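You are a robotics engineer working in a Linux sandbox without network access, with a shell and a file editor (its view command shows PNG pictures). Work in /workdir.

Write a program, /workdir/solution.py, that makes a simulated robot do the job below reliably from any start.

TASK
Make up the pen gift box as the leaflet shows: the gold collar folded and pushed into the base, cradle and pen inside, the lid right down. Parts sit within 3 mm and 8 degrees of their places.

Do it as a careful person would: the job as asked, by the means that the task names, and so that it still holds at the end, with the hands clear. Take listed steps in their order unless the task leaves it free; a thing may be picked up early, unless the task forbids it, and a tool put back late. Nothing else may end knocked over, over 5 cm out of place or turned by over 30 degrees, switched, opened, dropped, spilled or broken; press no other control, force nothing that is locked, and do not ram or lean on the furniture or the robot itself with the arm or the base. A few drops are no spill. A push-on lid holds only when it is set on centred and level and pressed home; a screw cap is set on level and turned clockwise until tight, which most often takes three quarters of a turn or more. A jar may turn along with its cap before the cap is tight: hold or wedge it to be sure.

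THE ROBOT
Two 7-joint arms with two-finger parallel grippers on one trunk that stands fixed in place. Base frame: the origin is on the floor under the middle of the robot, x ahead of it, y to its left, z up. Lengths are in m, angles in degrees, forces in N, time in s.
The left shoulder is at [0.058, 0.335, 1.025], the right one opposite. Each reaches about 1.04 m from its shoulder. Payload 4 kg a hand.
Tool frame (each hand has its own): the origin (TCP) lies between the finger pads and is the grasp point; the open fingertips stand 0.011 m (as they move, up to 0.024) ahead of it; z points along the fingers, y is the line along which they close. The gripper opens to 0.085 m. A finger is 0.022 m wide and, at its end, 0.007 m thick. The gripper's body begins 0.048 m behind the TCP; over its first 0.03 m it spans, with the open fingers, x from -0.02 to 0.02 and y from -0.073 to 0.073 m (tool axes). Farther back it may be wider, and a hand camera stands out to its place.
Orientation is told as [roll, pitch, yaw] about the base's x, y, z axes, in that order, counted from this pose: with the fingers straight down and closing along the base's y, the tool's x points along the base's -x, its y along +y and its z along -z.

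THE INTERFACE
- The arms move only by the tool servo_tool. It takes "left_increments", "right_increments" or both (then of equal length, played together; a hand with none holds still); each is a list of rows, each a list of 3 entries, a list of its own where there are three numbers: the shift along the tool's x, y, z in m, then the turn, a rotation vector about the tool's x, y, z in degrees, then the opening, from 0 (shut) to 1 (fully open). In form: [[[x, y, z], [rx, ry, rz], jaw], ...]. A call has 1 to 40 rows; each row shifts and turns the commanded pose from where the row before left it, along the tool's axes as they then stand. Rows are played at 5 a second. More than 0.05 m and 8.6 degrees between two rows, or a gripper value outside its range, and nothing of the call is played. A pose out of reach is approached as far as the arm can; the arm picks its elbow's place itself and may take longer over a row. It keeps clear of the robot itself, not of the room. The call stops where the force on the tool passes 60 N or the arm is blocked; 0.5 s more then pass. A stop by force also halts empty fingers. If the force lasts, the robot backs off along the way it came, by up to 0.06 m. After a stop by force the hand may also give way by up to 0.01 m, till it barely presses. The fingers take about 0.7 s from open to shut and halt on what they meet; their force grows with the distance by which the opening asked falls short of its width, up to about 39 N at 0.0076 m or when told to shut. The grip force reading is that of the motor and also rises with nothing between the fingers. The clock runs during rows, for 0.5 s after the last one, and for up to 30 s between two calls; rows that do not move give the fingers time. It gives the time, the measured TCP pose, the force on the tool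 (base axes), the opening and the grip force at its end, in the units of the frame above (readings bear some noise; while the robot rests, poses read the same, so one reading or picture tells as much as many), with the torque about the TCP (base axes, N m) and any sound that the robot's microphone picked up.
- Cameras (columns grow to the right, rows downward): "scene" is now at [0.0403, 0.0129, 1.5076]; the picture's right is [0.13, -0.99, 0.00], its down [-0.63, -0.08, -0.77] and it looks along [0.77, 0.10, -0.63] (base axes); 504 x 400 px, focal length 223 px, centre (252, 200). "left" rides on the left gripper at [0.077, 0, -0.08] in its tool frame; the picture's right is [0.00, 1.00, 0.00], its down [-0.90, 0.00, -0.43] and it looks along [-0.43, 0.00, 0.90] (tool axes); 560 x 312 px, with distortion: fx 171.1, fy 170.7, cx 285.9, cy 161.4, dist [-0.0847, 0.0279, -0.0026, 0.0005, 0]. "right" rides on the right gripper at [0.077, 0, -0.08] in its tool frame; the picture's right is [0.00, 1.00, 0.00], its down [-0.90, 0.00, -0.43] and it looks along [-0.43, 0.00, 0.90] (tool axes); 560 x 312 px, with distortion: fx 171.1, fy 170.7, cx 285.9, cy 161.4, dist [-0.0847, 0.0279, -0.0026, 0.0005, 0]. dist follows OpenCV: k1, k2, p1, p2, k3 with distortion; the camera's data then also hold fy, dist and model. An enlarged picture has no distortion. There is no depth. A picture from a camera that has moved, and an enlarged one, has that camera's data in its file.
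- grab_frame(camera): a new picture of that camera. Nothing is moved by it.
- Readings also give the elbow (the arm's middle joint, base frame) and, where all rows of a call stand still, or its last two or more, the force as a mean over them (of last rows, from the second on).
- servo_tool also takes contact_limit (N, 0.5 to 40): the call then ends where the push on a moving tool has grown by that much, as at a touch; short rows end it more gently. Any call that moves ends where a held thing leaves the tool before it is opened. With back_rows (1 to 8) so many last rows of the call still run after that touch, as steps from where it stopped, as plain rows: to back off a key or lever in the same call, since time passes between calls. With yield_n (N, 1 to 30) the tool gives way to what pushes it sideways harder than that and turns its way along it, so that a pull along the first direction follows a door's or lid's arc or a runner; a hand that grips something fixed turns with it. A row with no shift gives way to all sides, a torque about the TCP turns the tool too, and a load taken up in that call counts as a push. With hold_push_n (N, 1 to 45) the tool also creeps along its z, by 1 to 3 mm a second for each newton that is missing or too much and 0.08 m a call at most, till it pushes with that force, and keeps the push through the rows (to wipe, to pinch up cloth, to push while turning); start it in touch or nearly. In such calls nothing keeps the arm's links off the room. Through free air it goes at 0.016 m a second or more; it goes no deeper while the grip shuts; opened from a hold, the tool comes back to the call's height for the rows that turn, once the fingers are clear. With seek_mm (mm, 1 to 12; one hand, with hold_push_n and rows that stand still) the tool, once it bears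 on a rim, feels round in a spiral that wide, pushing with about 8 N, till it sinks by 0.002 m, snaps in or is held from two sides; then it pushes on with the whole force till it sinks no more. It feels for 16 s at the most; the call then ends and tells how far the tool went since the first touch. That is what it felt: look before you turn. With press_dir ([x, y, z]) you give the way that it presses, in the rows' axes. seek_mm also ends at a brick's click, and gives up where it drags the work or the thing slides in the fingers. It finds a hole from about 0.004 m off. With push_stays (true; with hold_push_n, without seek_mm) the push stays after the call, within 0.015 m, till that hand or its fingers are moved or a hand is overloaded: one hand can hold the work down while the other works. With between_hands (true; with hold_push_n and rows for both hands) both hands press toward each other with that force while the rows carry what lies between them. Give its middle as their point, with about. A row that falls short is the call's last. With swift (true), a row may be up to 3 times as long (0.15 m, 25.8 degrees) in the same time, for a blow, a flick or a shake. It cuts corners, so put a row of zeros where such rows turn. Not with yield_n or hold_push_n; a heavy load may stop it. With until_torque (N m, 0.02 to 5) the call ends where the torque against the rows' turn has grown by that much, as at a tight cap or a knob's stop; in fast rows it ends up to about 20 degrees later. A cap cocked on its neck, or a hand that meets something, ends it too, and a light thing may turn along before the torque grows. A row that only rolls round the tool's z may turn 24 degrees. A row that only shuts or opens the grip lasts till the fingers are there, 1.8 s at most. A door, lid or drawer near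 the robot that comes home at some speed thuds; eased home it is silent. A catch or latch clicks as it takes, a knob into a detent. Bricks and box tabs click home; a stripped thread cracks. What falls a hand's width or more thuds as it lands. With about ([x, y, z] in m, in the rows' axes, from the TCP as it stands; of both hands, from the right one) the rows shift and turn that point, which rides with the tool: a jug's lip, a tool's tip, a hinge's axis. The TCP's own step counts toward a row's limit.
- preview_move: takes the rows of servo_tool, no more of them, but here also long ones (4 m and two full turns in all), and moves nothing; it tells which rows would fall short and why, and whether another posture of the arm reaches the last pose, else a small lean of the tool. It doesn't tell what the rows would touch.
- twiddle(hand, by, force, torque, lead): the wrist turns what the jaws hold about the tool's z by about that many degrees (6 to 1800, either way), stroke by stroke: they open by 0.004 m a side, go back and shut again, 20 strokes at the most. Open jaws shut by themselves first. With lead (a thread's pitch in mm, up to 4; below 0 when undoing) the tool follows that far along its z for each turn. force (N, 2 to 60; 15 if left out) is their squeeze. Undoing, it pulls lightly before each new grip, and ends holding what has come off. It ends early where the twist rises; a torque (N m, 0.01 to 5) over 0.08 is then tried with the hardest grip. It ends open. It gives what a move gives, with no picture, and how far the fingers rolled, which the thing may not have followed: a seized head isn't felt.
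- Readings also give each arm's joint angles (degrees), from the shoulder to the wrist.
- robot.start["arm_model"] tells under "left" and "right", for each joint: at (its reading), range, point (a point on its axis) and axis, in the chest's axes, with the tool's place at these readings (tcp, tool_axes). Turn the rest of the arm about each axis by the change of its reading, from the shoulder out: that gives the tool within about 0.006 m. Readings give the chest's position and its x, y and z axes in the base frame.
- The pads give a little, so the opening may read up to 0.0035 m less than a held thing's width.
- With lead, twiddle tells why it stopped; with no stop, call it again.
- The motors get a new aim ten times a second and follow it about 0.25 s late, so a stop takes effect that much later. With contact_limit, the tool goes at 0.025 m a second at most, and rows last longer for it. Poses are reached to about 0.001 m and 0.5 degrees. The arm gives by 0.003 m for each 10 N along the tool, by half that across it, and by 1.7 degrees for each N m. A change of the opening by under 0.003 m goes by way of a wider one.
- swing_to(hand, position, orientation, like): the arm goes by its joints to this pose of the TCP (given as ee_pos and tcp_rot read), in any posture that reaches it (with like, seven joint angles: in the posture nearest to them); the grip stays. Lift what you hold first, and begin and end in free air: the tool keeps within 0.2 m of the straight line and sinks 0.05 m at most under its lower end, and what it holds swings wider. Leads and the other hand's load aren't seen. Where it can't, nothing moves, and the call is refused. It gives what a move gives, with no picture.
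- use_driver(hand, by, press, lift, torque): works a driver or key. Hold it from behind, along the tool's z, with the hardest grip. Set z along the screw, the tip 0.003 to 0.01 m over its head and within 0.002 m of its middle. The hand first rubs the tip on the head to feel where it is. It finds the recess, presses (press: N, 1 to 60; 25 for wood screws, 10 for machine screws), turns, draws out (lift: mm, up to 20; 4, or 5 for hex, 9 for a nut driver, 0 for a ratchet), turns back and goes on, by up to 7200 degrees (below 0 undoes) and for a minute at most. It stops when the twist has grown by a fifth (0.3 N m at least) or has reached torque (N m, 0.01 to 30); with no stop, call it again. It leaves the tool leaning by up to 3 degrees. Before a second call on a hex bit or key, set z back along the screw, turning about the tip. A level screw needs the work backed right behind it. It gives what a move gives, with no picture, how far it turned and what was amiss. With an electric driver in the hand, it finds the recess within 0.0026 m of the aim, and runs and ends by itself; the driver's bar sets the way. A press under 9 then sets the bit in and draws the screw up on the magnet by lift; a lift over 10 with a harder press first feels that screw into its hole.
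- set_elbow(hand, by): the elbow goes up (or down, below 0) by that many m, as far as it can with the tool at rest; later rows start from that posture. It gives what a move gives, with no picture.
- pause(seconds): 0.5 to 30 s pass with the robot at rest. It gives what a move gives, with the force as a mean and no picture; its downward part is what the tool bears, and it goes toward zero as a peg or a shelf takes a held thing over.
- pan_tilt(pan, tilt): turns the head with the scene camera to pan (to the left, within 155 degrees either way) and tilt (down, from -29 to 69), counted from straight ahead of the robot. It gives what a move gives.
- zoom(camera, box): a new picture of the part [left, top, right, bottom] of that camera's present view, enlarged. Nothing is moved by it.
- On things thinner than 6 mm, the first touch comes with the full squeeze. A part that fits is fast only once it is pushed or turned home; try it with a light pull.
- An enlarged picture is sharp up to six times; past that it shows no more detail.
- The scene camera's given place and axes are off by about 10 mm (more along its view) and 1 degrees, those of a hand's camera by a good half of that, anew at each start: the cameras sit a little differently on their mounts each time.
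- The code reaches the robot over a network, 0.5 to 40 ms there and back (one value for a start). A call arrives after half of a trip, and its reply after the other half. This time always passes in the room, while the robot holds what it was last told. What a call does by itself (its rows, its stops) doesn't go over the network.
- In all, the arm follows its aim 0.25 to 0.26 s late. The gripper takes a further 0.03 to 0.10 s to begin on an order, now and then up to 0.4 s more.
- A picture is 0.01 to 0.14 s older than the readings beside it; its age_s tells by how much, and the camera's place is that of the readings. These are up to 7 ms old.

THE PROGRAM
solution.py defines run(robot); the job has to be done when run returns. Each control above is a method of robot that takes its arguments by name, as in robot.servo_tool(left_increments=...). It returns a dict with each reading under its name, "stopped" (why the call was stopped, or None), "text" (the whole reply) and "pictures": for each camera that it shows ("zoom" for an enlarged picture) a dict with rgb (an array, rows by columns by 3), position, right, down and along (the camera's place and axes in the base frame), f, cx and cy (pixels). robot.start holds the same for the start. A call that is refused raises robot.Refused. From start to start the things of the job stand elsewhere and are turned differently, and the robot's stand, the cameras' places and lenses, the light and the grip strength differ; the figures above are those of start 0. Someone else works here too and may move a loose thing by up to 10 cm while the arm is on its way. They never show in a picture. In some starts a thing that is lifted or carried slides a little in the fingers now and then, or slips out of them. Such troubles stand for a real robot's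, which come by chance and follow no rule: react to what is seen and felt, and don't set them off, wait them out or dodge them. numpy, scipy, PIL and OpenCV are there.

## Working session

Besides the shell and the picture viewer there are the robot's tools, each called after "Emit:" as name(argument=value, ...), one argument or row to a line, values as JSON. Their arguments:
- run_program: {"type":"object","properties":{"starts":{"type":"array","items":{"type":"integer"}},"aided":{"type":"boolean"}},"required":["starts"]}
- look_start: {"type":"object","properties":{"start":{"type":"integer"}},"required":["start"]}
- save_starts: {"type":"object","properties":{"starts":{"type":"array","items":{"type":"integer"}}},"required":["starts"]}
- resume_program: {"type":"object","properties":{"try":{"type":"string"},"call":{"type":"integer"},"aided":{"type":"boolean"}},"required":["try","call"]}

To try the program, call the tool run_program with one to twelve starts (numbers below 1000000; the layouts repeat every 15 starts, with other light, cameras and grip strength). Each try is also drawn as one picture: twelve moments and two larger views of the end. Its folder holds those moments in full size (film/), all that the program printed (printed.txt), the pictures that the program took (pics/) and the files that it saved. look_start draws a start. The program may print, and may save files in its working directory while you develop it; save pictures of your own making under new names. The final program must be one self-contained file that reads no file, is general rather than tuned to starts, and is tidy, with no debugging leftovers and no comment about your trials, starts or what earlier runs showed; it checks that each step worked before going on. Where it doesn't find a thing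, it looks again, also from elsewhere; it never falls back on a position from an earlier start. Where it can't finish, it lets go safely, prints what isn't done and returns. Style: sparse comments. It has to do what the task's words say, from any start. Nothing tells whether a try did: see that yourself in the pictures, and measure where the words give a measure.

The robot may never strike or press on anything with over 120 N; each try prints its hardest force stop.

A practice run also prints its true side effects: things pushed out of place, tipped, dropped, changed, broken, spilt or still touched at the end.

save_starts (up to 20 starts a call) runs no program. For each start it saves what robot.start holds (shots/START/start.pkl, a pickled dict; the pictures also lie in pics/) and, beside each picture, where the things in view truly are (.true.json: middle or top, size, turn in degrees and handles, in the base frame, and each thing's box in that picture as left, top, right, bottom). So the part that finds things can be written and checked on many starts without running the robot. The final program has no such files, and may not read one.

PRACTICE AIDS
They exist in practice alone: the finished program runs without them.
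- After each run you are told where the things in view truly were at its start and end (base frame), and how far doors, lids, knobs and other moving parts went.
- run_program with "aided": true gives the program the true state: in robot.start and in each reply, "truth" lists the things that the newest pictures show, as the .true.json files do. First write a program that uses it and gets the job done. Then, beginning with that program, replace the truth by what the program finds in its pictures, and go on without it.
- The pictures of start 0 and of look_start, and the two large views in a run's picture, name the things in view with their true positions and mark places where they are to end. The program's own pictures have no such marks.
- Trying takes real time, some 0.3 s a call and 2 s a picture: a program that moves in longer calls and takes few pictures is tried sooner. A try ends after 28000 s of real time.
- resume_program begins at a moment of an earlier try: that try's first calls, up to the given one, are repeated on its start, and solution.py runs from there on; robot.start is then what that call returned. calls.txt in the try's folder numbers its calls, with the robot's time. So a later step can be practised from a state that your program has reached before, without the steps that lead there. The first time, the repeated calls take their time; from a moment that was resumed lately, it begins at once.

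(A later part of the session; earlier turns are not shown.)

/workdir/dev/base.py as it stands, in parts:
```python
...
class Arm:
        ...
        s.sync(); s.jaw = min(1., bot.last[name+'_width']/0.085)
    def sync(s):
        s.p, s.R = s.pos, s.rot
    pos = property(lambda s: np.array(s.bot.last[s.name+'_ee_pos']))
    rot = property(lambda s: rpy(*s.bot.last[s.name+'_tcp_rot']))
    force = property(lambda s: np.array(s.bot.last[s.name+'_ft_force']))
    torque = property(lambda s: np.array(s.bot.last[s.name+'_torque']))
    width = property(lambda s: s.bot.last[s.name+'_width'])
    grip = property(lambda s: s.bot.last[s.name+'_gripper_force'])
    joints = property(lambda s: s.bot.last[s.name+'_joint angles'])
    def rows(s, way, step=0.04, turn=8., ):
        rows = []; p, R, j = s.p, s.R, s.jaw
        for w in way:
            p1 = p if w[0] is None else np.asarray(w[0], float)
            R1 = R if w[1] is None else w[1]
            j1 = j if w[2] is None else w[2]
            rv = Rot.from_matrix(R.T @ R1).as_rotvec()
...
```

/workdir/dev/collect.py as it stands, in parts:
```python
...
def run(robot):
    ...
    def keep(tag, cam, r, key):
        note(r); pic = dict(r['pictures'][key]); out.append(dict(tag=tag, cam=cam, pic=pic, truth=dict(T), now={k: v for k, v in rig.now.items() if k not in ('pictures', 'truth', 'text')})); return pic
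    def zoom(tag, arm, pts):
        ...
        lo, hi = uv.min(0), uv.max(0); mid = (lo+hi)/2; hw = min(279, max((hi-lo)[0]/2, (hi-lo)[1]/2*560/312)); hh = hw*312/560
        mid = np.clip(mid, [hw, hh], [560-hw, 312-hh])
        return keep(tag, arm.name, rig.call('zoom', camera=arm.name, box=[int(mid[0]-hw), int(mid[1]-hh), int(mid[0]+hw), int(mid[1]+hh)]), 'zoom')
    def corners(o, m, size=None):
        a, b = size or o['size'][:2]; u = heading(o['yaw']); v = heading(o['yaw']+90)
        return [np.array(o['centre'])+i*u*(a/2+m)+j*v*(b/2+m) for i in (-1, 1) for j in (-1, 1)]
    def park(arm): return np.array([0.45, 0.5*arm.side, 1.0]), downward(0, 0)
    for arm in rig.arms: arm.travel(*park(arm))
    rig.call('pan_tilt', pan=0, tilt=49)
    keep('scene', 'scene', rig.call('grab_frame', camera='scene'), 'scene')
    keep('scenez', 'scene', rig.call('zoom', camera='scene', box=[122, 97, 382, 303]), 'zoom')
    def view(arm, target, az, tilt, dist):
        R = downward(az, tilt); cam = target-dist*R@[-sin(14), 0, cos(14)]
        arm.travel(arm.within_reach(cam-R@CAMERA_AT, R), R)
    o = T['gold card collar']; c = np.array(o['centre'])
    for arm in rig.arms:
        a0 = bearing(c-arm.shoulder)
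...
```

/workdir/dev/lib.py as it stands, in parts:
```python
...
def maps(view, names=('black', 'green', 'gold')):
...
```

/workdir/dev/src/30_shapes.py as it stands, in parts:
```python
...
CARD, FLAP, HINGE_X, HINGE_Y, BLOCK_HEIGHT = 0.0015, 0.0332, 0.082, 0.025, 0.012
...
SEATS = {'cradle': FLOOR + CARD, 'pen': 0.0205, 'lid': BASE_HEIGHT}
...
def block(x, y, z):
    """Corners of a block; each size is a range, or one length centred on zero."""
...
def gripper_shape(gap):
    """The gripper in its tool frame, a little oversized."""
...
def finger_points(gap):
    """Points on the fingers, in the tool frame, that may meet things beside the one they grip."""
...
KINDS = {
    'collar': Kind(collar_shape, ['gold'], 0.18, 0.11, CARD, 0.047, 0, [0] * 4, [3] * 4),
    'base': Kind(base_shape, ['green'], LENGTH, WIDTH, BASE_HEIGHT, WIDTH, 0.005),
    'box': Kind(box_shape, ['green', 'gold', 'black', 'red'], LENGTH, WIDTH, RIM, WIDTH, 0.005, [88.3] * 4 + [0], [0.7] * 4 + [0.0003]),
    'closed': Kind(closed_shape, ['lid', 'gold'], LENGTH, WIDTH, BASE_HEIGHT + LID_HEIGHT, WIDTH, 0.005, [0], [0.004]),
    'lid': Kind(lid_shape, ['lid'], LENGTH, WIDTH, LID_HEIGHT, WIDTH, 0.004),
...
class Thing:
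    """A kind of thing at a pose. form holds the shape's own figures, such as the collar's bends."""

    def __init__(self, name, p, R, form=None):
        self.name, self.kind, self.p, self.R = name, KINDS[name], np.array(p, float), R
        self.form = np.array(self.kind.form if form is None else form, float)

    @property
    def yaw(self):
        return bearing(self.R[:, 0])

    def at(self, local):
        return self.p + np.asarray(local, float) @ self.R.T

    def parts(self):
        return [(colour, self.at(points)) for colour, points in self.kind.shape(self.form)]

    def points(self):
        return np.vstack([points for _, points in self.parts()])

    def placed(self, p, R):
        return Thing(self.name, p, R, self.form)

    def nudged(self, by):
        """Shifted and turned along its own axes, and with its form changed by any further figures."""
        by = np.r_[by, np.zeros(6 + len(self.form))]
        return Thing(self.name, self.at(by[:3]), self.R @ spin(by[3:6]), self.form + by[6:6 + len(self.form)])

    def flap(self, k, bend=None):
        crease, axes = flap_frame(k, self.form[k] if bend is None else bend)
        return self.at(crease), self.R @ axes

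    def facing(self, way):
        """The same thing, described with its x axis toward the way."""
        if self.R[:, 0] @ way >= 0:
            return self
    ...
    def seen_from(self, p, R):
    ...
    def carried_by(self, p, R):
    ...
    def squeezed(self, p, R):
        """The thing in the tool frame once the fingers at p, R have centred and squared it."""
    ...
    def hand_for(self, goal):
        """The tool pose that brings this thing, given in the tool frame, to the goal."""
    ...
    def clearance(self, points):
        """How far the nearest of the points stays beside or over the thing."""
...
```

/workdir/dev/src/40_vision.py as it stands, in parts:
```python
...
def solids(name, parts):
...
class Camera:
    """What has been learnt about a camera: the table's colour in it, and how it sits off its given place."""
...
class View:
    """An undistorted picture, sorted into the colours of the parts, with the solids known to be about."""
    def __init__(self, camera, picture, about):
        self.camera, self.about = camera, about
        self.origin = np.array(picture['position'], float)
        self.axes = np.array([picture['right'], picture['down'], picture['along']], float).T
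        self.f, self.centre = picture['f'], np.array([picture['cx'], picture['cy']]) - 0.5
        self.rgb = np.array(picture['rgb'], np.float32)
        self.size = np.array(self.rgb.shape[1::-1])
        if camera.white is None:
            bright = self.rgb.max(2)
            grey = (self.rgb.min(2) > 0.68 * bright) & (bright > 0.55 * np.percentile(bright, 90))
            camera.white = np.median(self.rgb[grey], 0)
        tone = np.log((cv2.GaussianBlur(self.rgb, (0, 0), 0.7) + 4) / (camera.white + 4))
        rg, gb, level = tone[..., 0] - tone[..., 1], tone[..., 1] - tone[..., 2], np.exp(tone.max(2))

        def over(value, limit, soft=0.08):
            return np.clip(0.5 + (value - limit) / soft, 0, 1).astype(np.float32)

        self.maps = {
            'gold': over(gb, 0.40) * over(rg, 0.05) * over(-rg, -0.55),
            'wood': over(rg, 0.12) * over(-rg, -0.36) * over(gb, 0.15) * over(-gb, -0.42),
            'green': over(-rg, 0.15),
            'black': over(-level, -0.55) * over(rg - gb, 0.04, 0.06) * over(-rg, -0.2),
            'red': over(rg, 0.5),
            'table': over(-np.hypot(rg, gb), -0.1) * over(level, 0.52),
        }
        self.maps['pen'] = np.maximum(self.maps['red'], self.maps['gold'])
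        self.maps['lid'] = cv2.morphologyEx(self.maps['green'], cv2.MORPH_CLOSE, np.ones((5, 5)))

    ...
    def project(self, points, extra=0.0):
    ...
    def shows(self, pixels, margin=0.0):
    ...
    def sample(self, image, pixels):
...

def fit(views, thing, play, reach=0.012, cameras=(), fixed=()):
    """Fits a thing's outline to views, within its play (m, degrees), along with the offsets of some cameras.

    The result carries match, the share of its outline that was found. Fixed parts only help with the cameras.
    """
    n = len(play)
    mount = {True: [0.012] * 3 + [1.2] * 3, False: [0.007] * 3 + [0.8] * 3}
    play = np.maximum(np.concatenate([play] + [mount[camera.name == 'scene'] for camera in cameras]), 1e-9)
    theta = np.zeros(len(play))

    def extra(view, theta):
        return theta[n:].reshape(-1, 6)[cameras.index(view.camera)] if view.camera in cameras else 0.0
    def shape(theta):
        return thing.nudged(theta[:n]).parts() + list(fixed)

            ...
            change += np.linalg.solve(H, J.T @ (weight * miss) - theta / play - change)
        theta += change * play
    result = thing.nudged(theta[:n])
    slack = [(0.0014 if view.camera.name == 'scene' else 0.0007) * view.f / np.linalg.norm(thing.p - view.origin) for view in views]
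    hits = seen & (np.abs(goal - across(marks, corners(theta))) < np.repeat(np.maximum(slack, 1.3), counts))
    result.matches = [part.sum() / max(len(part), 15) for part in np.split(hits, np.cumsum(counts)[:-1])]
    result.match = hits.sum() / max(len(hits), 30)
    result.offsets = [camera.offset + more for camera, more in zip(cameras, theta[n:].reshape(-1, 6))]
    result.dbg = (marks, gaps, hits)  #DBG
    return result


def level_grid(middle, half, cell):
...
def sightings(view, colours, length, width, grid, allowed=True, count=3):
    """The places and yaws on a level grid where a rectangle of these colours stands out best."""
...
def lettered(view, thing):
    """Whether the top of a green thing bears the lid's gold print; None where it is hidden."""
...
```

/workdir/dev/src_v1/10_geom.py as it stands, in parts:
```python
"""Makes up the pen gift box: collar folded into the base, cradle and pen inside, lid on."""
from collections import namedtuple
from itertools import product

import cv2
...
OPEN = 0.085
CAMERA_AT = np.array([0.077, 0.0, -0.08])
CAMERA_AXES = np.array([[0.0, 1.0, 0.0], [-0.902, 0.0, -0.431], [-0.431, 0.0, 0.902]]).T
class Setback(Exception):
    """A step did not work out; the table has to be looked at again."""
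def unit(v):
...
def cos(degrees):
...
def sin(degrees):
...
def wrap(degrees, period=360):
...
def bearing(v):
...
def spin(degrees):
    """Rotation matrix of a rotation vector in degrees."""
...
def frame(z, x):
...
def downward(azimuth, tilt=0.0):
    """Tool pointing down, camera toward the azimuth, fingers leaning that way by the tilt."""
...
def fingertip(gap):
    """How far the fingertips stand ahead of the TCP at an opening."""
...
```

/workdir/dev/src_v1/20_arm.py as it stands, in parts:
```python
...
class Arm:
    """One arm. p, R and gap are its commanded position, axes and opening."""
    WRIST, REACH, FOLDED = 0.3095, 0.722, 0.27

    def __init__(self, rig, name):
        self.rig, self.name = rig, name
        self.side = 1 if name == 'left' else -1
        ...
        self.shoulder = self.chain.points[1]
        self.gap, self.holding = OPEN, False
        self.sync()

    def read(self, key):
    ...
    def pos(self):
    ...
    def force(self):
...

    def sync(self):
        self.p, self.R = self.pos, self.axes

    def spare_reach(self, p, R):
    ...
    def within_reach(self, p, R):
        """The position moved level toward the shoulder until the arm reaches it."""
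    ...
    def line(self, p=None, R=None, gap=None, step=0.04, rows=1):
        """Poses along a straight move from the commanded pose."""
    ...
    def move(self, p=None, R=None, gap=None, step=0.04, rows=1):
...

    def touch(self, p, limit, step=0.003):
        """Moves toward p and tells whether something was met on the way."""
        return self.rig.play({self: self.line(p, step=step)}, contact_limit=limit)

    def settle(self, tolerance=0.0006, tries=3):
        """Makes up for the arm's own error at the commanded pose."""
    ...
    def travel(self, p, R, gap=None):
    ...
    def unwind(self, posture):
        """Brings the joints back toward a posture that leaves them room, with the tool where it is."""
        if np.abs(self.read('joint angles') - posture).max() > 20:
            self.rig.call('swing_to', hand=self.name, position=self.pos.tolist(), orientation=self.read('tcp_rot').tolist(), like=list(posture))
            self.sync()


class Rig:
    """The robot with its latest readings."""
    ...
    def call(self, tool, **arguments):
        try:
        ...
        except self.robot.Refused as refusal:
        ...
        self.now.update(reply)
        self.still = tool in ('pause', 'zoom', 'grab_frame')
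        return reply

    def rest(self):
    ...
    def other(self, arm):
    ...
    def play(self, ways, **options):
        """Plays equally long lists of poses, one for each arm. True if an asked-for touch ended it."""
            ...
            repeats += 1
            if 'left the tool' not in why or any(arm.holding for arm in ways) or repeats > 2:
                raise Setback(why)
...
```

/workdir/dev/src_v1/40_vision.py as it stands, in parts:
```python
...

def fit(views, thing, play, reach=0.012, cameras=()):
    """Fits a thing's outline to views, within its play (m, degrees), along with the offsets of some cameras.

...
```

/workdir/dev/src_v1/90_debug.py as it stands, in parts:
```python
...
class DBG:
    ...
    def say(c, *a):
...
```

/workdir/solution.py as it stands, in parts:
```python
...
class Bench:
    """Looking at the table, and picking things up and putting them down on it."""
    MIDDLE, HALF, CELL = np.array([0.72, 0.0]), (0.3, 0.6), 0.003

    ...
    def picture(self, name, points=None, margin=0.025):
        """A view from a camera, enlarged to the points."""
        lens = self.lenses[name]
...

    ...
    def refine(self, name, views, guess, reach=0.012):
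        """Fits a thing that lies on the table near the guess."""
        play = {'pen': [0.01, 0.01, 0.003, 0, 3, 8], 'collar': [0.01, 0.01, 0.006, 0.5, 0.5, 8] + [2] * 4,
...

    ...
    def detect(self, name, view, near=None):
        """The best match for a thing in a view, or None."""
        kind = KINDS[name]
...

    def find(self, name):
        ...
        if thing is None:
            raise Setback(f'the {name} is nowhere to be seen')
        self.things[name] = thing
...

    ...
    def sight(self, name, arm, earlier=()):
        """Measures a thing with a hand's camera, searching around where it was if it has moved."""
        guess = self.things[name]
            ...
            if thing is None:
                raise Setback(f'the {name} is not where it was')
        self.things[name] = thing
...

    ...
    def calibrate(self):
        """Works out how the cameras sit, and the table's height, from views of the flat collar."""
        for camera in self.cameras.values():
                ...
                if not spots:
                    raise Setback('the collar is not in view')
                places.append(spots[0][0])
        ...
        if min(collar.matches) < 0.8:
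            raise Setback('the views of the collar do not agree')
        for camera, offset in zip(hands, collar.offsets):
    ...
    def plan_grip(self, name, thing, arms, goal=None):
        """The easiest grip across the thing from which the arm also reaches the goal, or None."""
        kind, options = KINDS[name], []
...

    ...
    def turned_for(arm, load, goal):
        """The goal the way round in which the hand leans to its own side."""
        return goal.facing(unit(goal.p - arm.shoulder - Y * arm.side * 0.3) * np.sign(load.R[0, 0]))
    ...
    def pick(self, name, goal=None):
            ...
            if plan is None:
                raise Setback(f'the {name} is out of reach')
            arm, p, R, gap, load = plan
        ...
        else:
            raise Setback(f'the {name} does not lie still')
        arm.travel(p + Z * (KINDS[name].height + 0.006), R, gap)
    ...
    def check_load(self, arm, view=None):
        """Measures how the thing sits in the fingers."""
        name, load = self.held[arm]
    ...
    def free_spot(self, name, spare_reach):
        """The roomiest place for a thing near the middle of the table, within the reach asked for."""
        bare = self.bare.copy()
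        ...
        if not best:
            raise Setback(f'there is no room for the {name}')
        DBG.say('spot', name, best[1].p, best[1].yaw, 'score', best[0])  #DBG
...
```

```bash
cd /workdir; python3 - <<'E'
import re
p='dev/src/20_arm.py'; s=open(p).read()
s=s.replace('''    """One arm. p, R and gap are its commanded position, axes and opening."""''','''    """One arm. p, R and gap are its commanded position, axes and opening; load is what it holds, in the tool frame."""''')
s=s.replace("self.gap, self.holding = OPEN, False","self.gap, self.load = OPEN, None")
s=s.replace('''    def sync(self):
        self.p, self.R = self.pos, self.axes
''','''    @property
    def carried(self):
        return self.load.carried_by(self.pos, self.axes)

    def carry(self, thing):
        self.load = thing.seen_from(self.pos, self.axes)

    def sync(self):
        self.p, self.R = self.pos, self.axes

    def body(self, whole):
        """Convex parts of the gripper, or of the whole arm, where they now are."""
        p, R = self.pos, self.axes
        parts = [p + points @ R.T for points in gripper_shape(self.width)]
        if whole:
            joints = [self.shoulder, self.read('elbow'), p - self.WRIST * R[:, 2], p - 0.13 * R[:, 2]]
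            ball = np.array([0.064 * unit(way) for way in product((-1, 0, 1), repeat=3) if any(way)])
            parts += [np.r_[a + ball, b + ball] for a, b in zip(joints, joints[1:])]
            parts.append(p + block((0.02, 0.105), 0.05, (-0.125, -0.068)) @ R.T)
        return parts
''')
s=s.replace('''    def touch(self, p, limit, step=0.003):
        """Moves toward p and tells whether something was met on the way."""
        return self.rig.play({self: self.line(p, step=step)}, contact_limit=limit)
''','''    def lower(self, p, force, beyond=0.0):
        """Goes down to p and a way beyond, until it bears with the force; gives how far over p it ends."""
        free, end = self.force[2], p - Z * beyond
        if self.rig.play({self: self.line(end, step=0.003)}, contact_limit=min(force, 4)):
            while self.p[2] > end[2] + 1e-6 and self.force[2] - free < force:
                self.move(np.r_[p[:2], max(end[2], self.p[2] - 0.002)])
        return self.pos[2] - p[2]
''')
s=s.replace('''        if np.abs(self.read('joint angles') - posture).max() > 20:
            self.rig.call('swing_to', hand=self.name, position=self.pos.tolist(), orientation=self.read('tcp_rot').tolist(), like=list(posture))
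            self.sync()
''','''        if np.abs(self.read('joint angles') - posture).max() > 20:
            with suppress(Setback):
                self.rig.call('swing_to', hand=self.name, position=self.pos.tolist(), orientation=self.read('tcp_rot').tolist(), like=posture)
            self.sync()
''')
s=s.replace("any(arm.holding for arm in ways)","any(arm.load for arm in ways)")
open(p,'w').write(s)
p='dev/src/10_geom.py'; s=open(p).read()
s=s.replace("from collections import namedtuple\n","from collections import namedtuple\nfrom contextlib import suppress\n")
open(p,'w').write(s)
p='dev/src/40_vision.py'; s=open(p).read()
s=s.replace("reach=0.012, cameras=(), fixed=()):","reach=0.012, cameras=()):")
s=s.replace("the share of its outline that was found. Fixed parts only help with the cameras.","the share of its outline that was found.")
s=s.replace("return thing.nudged(theta[:n]).parts() + list(fixed)","return thing.nudged(theta[:n]).parts()")
s=s.replace("    result.dbg = (marks, gaps, hits)  #DBG","    result.dbg = (marks, gaps, hits, thing, play[:n], reach)  #DBG")
open(p,'w').write(s)
E
cat > dev/src/50_bench.py <<'E'
Grip = namedtuple('Grip', 'cost arm p R gap blocker')


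class Bench:
    """Looking at the table, and picking things up and putting them down on it."""
    MIDDLE, HALF, CELL = np.array([0.72, 0.0]), (0.3, 0.6), 0.003
    CARRY = 0.06

    def __init__(self, robot):
        self.rig = Rig(robot)
        self.arms = self.rig.arms
        self.cameras = {name: Camera(name) for name in ('scene', 'left', 'right')}
        self.lenses = dict(robot.start['pictures'])
        self.table = 0.74
        self.things, self.packed = {}, []
        self.overview = self.top = self.bare = None

    def picture(self, name, points=None, margin=0.025):
        """A view from a camera, enlarged to the points."""
        lens = self.lenses[name]
        self.rig.rest()
        size = np.array(lens['rgb'].shape[1::-1])
        middle, half = size / 2, size / 2
        if points is not None:
            if name == 'scene':
                origin, axes = np.array(lens['position']), np.array([lens['right'], lens['down'], lens['along']]).T
            else:
                arm = getattr(self.rig, name)
                origin, axes = arm.pos + arm.axes @ CAMERA_AT, arm.axes @ CAMERA_AXES
            local = (points - origin) @ axes
            depth = np.maximum(local[:, 2:], 0.02)
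            pixels, pad = local[:, :2] / depth * lens['f'] + [lens['cx'], lens['cy']], margin * lens['f'] / depth
            low, high = np.maximum((pixels - pad).min(0), 0), np.minimum((pixels + pad).max(0), size)
            half = half * np.clip(((high - low) / size).max(), 1 / 6, 1)
            middle = np.clip((low + high) / 2, half, size - half)
        reply = self.rig.call('zoom', camera=name, box=[int(round(v)) for v in (*(middle - half), *(middle + half))])
        about = solids('robot', [('robot', part) for arm in self.arms for part in arm.body(arm.name != name)])
        for thing in [*self.things.values(), *[arm.carried for arm in self.arms if arm.load]]:
            about += solids(thing.name, thing.parts())
        return View(self.cameras[name], reply['pictures']['zoom'], about)

    def rise(self, arm, height):
        if arm.p[2] < self.table + height - 0.01:
            arm.move(arm.within_reach(np.r_[arm.p[:2], self.table + height], arm.R), step=0.02)

    def park(self, arm):
        spot = np.array([0.45, 0.5 * arm.side, self.table + 0.26])
        if np.linalg.norm(arm.p - spot) > 0.02:
            self.rise(arm, 0.12)
            arm.travel(spot, downward(0), OPEN)
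            arm.unwind([-20, 18, 0, 93, 0, 69, 25])

    def look_from(self, arm, target, swing=0, tilt=14, distance=0.2):
        """Brings a hand's camera to face the target over the fingers."""
        R = downward(bearing(target - arm.shoulder) + swing * arm.side, tilt)
        self.rise(arm, 0.1)
        arm.travel(target - R @ (distance * np.array([-sin(14), 0, cos(14)]) + CAMERA_AT), R, OPEN)

    def grid(self, z):
        return level_grid([*self.MIDDLE, z], self.HALF, self.CELL)

    def survey(self, *names):
        """Parks the hands, maps the table top with the scene camera and notes where the things lie."""
        for arm in self.arms:
            self.park(arm)
        if self.overview is None:
            self.rig.call('pan_tilt', pan=0, tilt=49)
            self.lenses['scene'] = self.rig.call('grab_frame', camera='scene')['pictures']['scene']
        for name in names:
            self.things.pop(name, None)
        view = self.overview = self.picture('scene', np.array([[x, y, self.table] for x in (0.52, 1.0) for y in (-0.5, 0.5)]))
        pixels = view.project(self.grid(self.table))
        bare = (view.sample(view.maps['table'], pixels) > 0.5) & view.shows(pixels)
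        self.bare = cv2.morphologyEx(bare.astype(np.uint8), cv2.MORPH_CLOSE, np.ones((2, 2)))
        outlines, _ = cv2.findContours(self.bare, cv2.RETR_EXTERNAL, cv2.CHAIN_APPROX_SIMPLE)
        self.top = cv2.fillConvexPoly(np.zeros_like(self.bare), cv2.convexHull(max(outlines, key=cv2.contourArea)), 1)
        for name in names:
            thing = self.detect(name, view)
            if thing:
                self.things[name] = thing
                view.about += solids(name, thing.parts())

    def cells(self, points):
        cells = np.rint((points[..., :2] - self.MIDDLE + self.HALF) / self.CELL).astype(int)
        cells = np.clip(cells, 0, np.array(self.top.shape) - 1)
        return cells[..., 0], cells[..., 1]

    def refine(self, views, guess, reach=0.012):
        """Fits a thing that lies on the table near the guess."""
        z, roll, pitch = {'pen': (0.003, 0, 3), 'collar': (0.006, 0.5, 0.5)}.get(guess.name, (0.0004, 0, 0))
        found = fit(views, guess, [0.01, 0.01, z, roll, pitch, 8, *guess.kind.play], reach)
        if guess.name in ('base', 'lid') and lettered(views[-1], found) is (guess.name == 'base'):
            found.match = 0.0
        DBG.fit('', views, found)  #DBG
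        return found

    def lying(self, name, p, yaw):
        return Thing(name, [*p[:2], self.table + BLOCK_HEIGHT * (name == 'collar')], spin(yaw * Z))

    def detect(self, name, view, near=None):
        """The best match for a thing in a view, or None."""
        kind = KINDS[name]
        z = self.lying(name, [0, 0], 0).p[2] + kind.height / 2
        grid = self.grid(z) if near is None else level_grid([*near[:2], z], (0.22, 0.22), self.CELL)
        taken = [thing.p for other, thing in self.things.items() if other != name and 'green' in thing.kind.colours]
        found = [self.refine([view], self.lying(name, p, yaw))
                 for p, yaw in sightings(view, kind.colours, kind.length, kind.width, grid, self.top[self.cells(grid)] > 0)
                 if all(np.linalg.norm((p - other)[:2]) > 0.025 for other in taken)]
        best = max(found, key=lambda thing: thing.match, default=None)
        return best if best and best.match > (0.35 if name == 'rest' else 0.52) else None

    def find(self, name):
        """A thing as last seen; if it has not been seen, the hands' cameras look for it from several places."""
        for arm, x, y in product(self.arms, (0.62, 0.82), (0.3, 0.05)):
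            if name not in self.things and not arm.load:
                target = np.array([x, y * arm.side, self.table])
                self.look_from(arm, target, 0, 25, 0.3)
                thing = self.detect(name, self.picture(arm.name), target)
                self.park(arm)
                if thing:
                    self.things[name] = thing
        if name not in self.things:
            raise Setback(f'the {name} is nowhere to be seen')
        return self.things[name]

    def sight(self, name, arm, earlier=()):
        """Measures a thing with a hand's camera, searching around where it was if it has moved."""
        guess = self.things[name]
        view = self.picture(arm.name, guess.points())
        thing = self.refine([*earlier, view], guess)
        if min(*thing.matches, thing.match) < 0.7:
            view = self.picture(arm.name)
            thing = self.detect(name, view, guess.p)
            if thing is None:
                raise Setback(f'the {name} is not where it was')
        self.things[name] = thing
        return thing, view

    def sight_neighbours(self, name, arm):
        near = [thing for other, thing in self.things.items()
                if other not in (name, 'support', 'box', *self.packed) and thing.clearance(self.things[name].spread()) < 0.035]
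        view = near and self.picture(arm.name)
        for thing in near:
            seen = self.refine([view], thing)
            if seen.match > 0.6:
                self.things[thing.name] = seen

    def aim_scene(self, thing, view=None):
        """Brings the scene camera's picture into line with a thing that a hand's camera has measured."""
        scene = self.cameras['scene']
        seen = fit([view or self.picture('scene', thing.points(), 0.04)], thing, [0], 0.015, [scene])
        DBG.say('aim', seen.match, (seen.offsets[0] - scene.offset) * ([1e3] * 3 + [1] * 3))  #DBG
        if seen.match > 0.5:
            scene.offset = seen.offsets[0]

    def calibrate(self):
        """Works out how the cameras sit, and the table's height, from views of the flat collar."""
        for camera in self.cameras.values():
            camera.offset = np.zeros(6)
        self.things = {}
        self.survey()
        kind = KINDS['collar']
        spots = sightings(self.overview, kind.colours, kind.length, kind.width, self.grid(self.table + BLOCK_HEIGHT), self.top > 0, 1)
        collar = self.lying('collar', *spots[0]) if spots else self.find('collar')
        from_scene, views, places = collar.p, [], []
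        for arm in self.arms:
            for swing, tilt, distance in [(0, 10, 0.28), (70, 30, 0.21), (0, 20, 0.2), (-70, 30, 0.21), (-20, 5, 0.2)]:
                self.look_from(arm, collar.p, swing, tilt, distance)
                views.append(self.picture(arm.name, collar.points(), 0.03 if swing or tilt > 10 else 0.08))
                spots = sightings(views[-1], kind.colours, kind.length, kind.width, level_grid(collar.p, (0.2, 0.2), 0.004), count=1)
                if not spots:
                    raise Setback('the collar is not in view')
                places.append(spots[0][0])
                collar = self.lying('collar', np.median(places, 0), spots[0][1] if len(places) == 1 else collar.yaw)
            self.park(arm)
        hands = [self.cameras[arm.name] for arm in self.arms]
        collar = fit(views, collar, [0.02, 0.02, 0.02, 0, 0, 8], 0.028, hands)
        DBG.fit('calibration', views[:1], collar)  #DBG
        if min(collar.matches) < 0.8:
            raise Setback('the views of the collar do not agree')
        for camera, offset in zip(hands, collar.offsets):
            camera.offset = offset
        self.cameras['scene'].offset[:3] = self.overview.axes.T @ (collar.p - from_scene)
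        self.aim_scene(collar, self.overview)
        self.table = collar.p[2] - BLOCK_HEIGHT
        self.things['support'] = Thing('support', collar.p - Z * BLOCK_HEIGHT, collar.R)
        DBG.say('table', self.table, *[c.offset * ([1e3] * 3 + [1] * 3) for c in hands])  #DBG

    def crowding(self, points, *ignored):
        """How deep the points reach into the room around other things, and the thing that is most in the way."""
        depths = {name: np.clip(0.003 - thing.clearance(points + Z * 0.0025), 0, 0.015)
                  for name, thing in self.things.items() if name not in (*ignored, *self.packed)}
        worst = max(depths, key=depths.get, default=None)
        return sum(depths.values()), worst if worst and depths[worst] > 0.0025 else None

    def grip_pose(self, thing, azimuth, tilt, shift):
        kind = thing.kind
        R = thing.R @ downward(azimuth, tilt)
        tip = thing.at([shift, 0, kind.low + 0.011 * sin(tilt)]) + (R[:, 2] - thing.R[:, 2] * (R[:, 2] @ thing.R[:, 2])) * 0.006
        lowest = tip[2] - 0.011 * abs(R[2, 0])
        return tip - R[:, 2] * fingertip(kind.grip) + Z * max(0.0, self.table + 0.0005 - lowest), R

    def plan_grip(self, thing, arms, goal):
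        """The easiest grip across the thing from which the arm also reaches the goal, or None."""
        kind, options = thing.kind, []
        tilts, shifts = ((4, 12, 20, 30), (0.012, 0.026, 0.04)) if thing.name == 'pen' else ((15, 25, 35, 42), (0.012, 0.026))
        for arm, flip, tilt, skew, shift in product(arms, (0, 180), tilts, (0, 12, -12, 23, -23), (0, *shifts, *np.negative(shifts))):
            p, R = self.grip_pose(thing, flip + skew, tilt, shift)
            spare = min(arm.spare_reach(p, R), arm.spare_reach(p + Z * 0.05, R))
            swing = abs(wrap(bearing(R[:, 0]) - bearing(p - arm.shoulder)))
            if spare < 0 or swing > 120:
                continue
            load = thing.squeezed(p, R)
            end, axes = load.hand_for(self.turned_for(arm, load, goal))
            if min(arm.spare_reach(end, axes), arm.spare_reach(end + Z * 0.06, axes)) > 0:
                cost = tilt / 25 + abs(skew) / 12 + abs(shift) * 40 + swing / 200 + max(0, 0.015 - spare) * 50
                options += [(cost + 0.012 / slack, arm, p, R, skew, slack, load) for slack in (0.014, 0.007)]
        best = None
        for cost, arm, p, R, skew, slack, load in sorted(options, key=lambda option: option[0]):
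            if best and cost > best.cost:
                break
            gap = min(OPEN, (kind.grip + 0.024 * abs(sin(skew))) / cos(skew) + slack)
            points = p + np.r_[finger_points(gap), finger_points(kind.grip)] @ R.T
            depth, blocker = self.crowding(np.r_[points, load.carried_by(p, R).spread()] if skew else points, thing.name)
            if not best or cost + 1200 * depth < best.cost:
                best = Grip(cost + 1200 * depth, arm, p, R, gap, blocker)
        return best

    @staticmethod
    def turned_for(arm, load, goal):
        """The goal the way round in which the hand leans to its own side."""
        return goal.facing(unit(goal.p - arm.shoulder - Y * arm.side * 0.3) * np.sign(load.R[0, 0]))

    def grasp(self, arm, p, R, thing):
        """Goes straight down to the pose and shuts the fingers on the thing."""
        grip = thing.kind.grip
        arm.settle(0.001)
        if arm.lower(p, 2.5) > (0.003 if thing.name == 'pen' else 0.005):
            raise Setback(f'something beside the {thing.name} is under the fingers')
        arm.move(gap=max(0.0, grip - 0.0065), rows=4)
        arm.move(rows=2)
        DBG.say('grasp', arm.name, thing.name, 'width', arm.width, 'force', arm.read('gripper_force'), arm.force, (arm.pos - p) * 1e3)  #DBG
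        if not grip - 0.004 < arm.width < grip + 0.003:
            raise Setback(f'the fingers missed the {thing.name}')
        arm.load = thing.squeezed(arm.pos, arm.axes)
        for name in [thing.name] + self.packed * (thing.name == 'box'):
            self.things.pop(name, None)

    def approach(self, name, goal):
        """Brings a hand over a thing, measures it from two places, and gives the grip for it."""
        thing, arms, views = self.find(name), self.arms, []
        for _ in range(8):
            grip = self.plan_grip(thing, arms, goal) or self.plan_grip(thing, self.arms, goal)
            if grip is None:
                raise Setback(f'the {name} is out of reach')
            _, arm, p, R, gap, _ = grip
            if [arm] != arms:
                self.park(self.rig.other(arm))
                arms, views = [arm], []
            if len(views) == 2:
                DBG.say('grip', name, grip.cost, 'gap', gap, 'tilt', np.degrees(np.arccos(-R[2, 2])), 'at', (p - thing.p) @ thing.R * 1e3, grip.blocker)  #DBG
                return grip
            aside = R[:, 1] * np.sign(R[:, 1] @ (arm.shoulder - p)) * 0.05
            self.rise(arm, 0.07)
            arm.travel(p + (Z * 0.045 if views else Z * 0.095 + aside), R, gap)
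            before = thing
            thing, view = self.sight(name, arm, views)
            if not views:
                self.sight_neighbours(name, arm)
            views = views + [view] if np.linalg.norm(thing.p - before.p) < (0.005 if views else 0.025) else []
        raise Setback(f'the {name} does not lie still')

    def take(self, name, grip):
        _, arm, p, R, gap, _ = grip
        arm.travel(p + Z * (KINDS[name].height + 0.006), R, gap)
        self.grasp(arm, p, R, self.things[name])
        arm.move(arm.within_reach(arm.p + Z * self.CARRY, R), step=0.02)
        self.check_load(arm)
        return arm

    def check_load(self, arm, *more_views):
        """Measures how the thing sits in the fingers."""
        guess = arm.carried
        if abs(arm.width - guess.kind.grip) > 0.0045:
            raise Setback(f'the {guess.name} has slipped out')
        views = [*more_views, self.picture(arm.name, guess.points(), 0.015)]
        roll = 0 if guess.name == 'pen' else 0.8
        seen = fit(views, guess, [0.004, 0.0006, 0.002, roll, 2, 0.8], 0.008)
        if seen.match < 0.8:
            tries = [fit(views, guess.nudged([x, 0, 0, 0, pitch]), [0.01, 0.0006, 0.005, roll, 8, 0.8], 0.014)
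                     for x, pitch in product((0, -0.015, 0.015), (0, -15, 15))]
            loose = max(tries, key=lambda thing: thing.match)
            seen = loose if loose.match > seen.match + 0.05 else seen
        DBG.fit('held', views, seen)  #DBG
        if seen.match < 0.45:
            raise Setback(f'the {guess.name} does not sit in the fingers')
        arm.carry(seen)

    def let_go(self, arm, widen=0.008):
        arm.load = None
        arm.move(gap=min(OPEN, arm.width + widen), rows=3)
        arm.move(rows=1)
        arm.move(arm.within_reach(arm.p + Z * 0.06, arm.R), step=0.015)

    def put_down(self, arm, spot):
        goal = self.turned_for(arm, arm.load, spot)
        p, R = arm.load.hand_for(goal)
        arm.travel(p + Z * self.CARRY, R)
        self.check_load(arm)
        p, R = arm.load.hand_for(goal)
        arm.move(p + Z * 0.03, R, step=0.02)
        if arm.lower(p, 2.5, 0.005) > 0.008:
            arm.move(p + Z * self.CARRY, step=0.02)
            raise Setback(f'something lies where the {spot.name} was to go')
        self.things[spot.name] = arm.carried.placed(goal.p, goal.R)
        self.let_go(arm)

    def free_spot(self, name, spare_reach):
        """The roomiest place for a thing near the middle of the table, within the reach asked for."""
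        bare, view = self.bare.copy(), self.overview
        if name in self.things:
            own = np.zeros(view.rgb.shape[:2], np.uint8)
            cv2.fillConvexPoly(own, cv2.convexHull(view.project(self.things[name].points()).astype(np.int32)), 1)
            bare |= view.sample(cv2.dilate(own, np.ones((7, 7))), view.project(self.grid(self.table)))
        room = cv2.distanceTransform(bare & cv2.erode(self.top, np.ones((13, 13))), cv2.DIST_L2, 3) * self.CELL
        jaws = np.array([[x, s * (KINDS[name].grip / 2 + 0.011), 0] for x in (-0.012, 0.012) for s in (1, -1)])
        rim = np.r_[Thing(name, np.zeros(3), np.eye(3)).spread(), jaws]
        options = []
        for x, y, yaw in product(np.arange(0.52, 0.8, 0.009), np.arange(-0.3, 0.31, 0.015), (90, 75, 105, 60, 120)):
            clear = room[self.cells(rim @ spin(yaw * Z).T + [x, y, 0])].min()
            if clear > 0:
                options.append((min(clear, 0.025) - 0.03 * np.hypot(x - 0.6, y) - abs(yaw - 90) * 5e-5, x, y, yaw))
        best, loose = None, [thing for other, thing in self.things.items() if other in SEATS and other not in (name, *self.packed)]
        for score, x, y, yaw in sorted(options, reverse=True):
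            if best and score < best[0]:
                break
            spot = self.lying(name, [x, y], yaw)
            needed, wished = spare_reach(spot)
            score += 0.3 * np.clip(wished, -0.025, 0) - 0.3 * sum(max(0, 0.028 - spot.clearance(thing.spread(0.4))) for thing in loose)
            if needed > 0 and (not best or score > best[0]):
                best = score, spot
        if not best:
            raise Setback(f'there is no room for the {name}')
        DBG.say('spot', name, best[1].p * 1e3, best[1].yaw, 'score', best[0])  #DBG
        return best[1]


E
python3 - <<'E'
p='/workdir/dev/src/30_shapes.py'; s=open(p).read()
s=s.replace('''    def placed(self, p, R):''','''    def spread(self, share=1.0):
        """Points all over the underside, or over a middle share of its length."""
        return self.at([[x * self.kind.length / 2, y * self.kind.width / 2, 0] for x in np.linspace(-share, share, 11) for y in (-1, 0, 1)])

    def placed(self, p, R):''')
open(p,'w').write(s)
E
tail -c 300 dev/src/40_vision.py | cat -A | tail -4
```

```text
    seen = view.shows(pixels) & (view.first_hit(solids(thing.name, thing.parts()) + view.others(thing.name), pixels) < len(thing.parts()))$
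    return bool(view.sample(view.maps['green'], pixels[None, seen]).mean() < 0.94) if seen.mean() > 0.5 else None$
$
$
```

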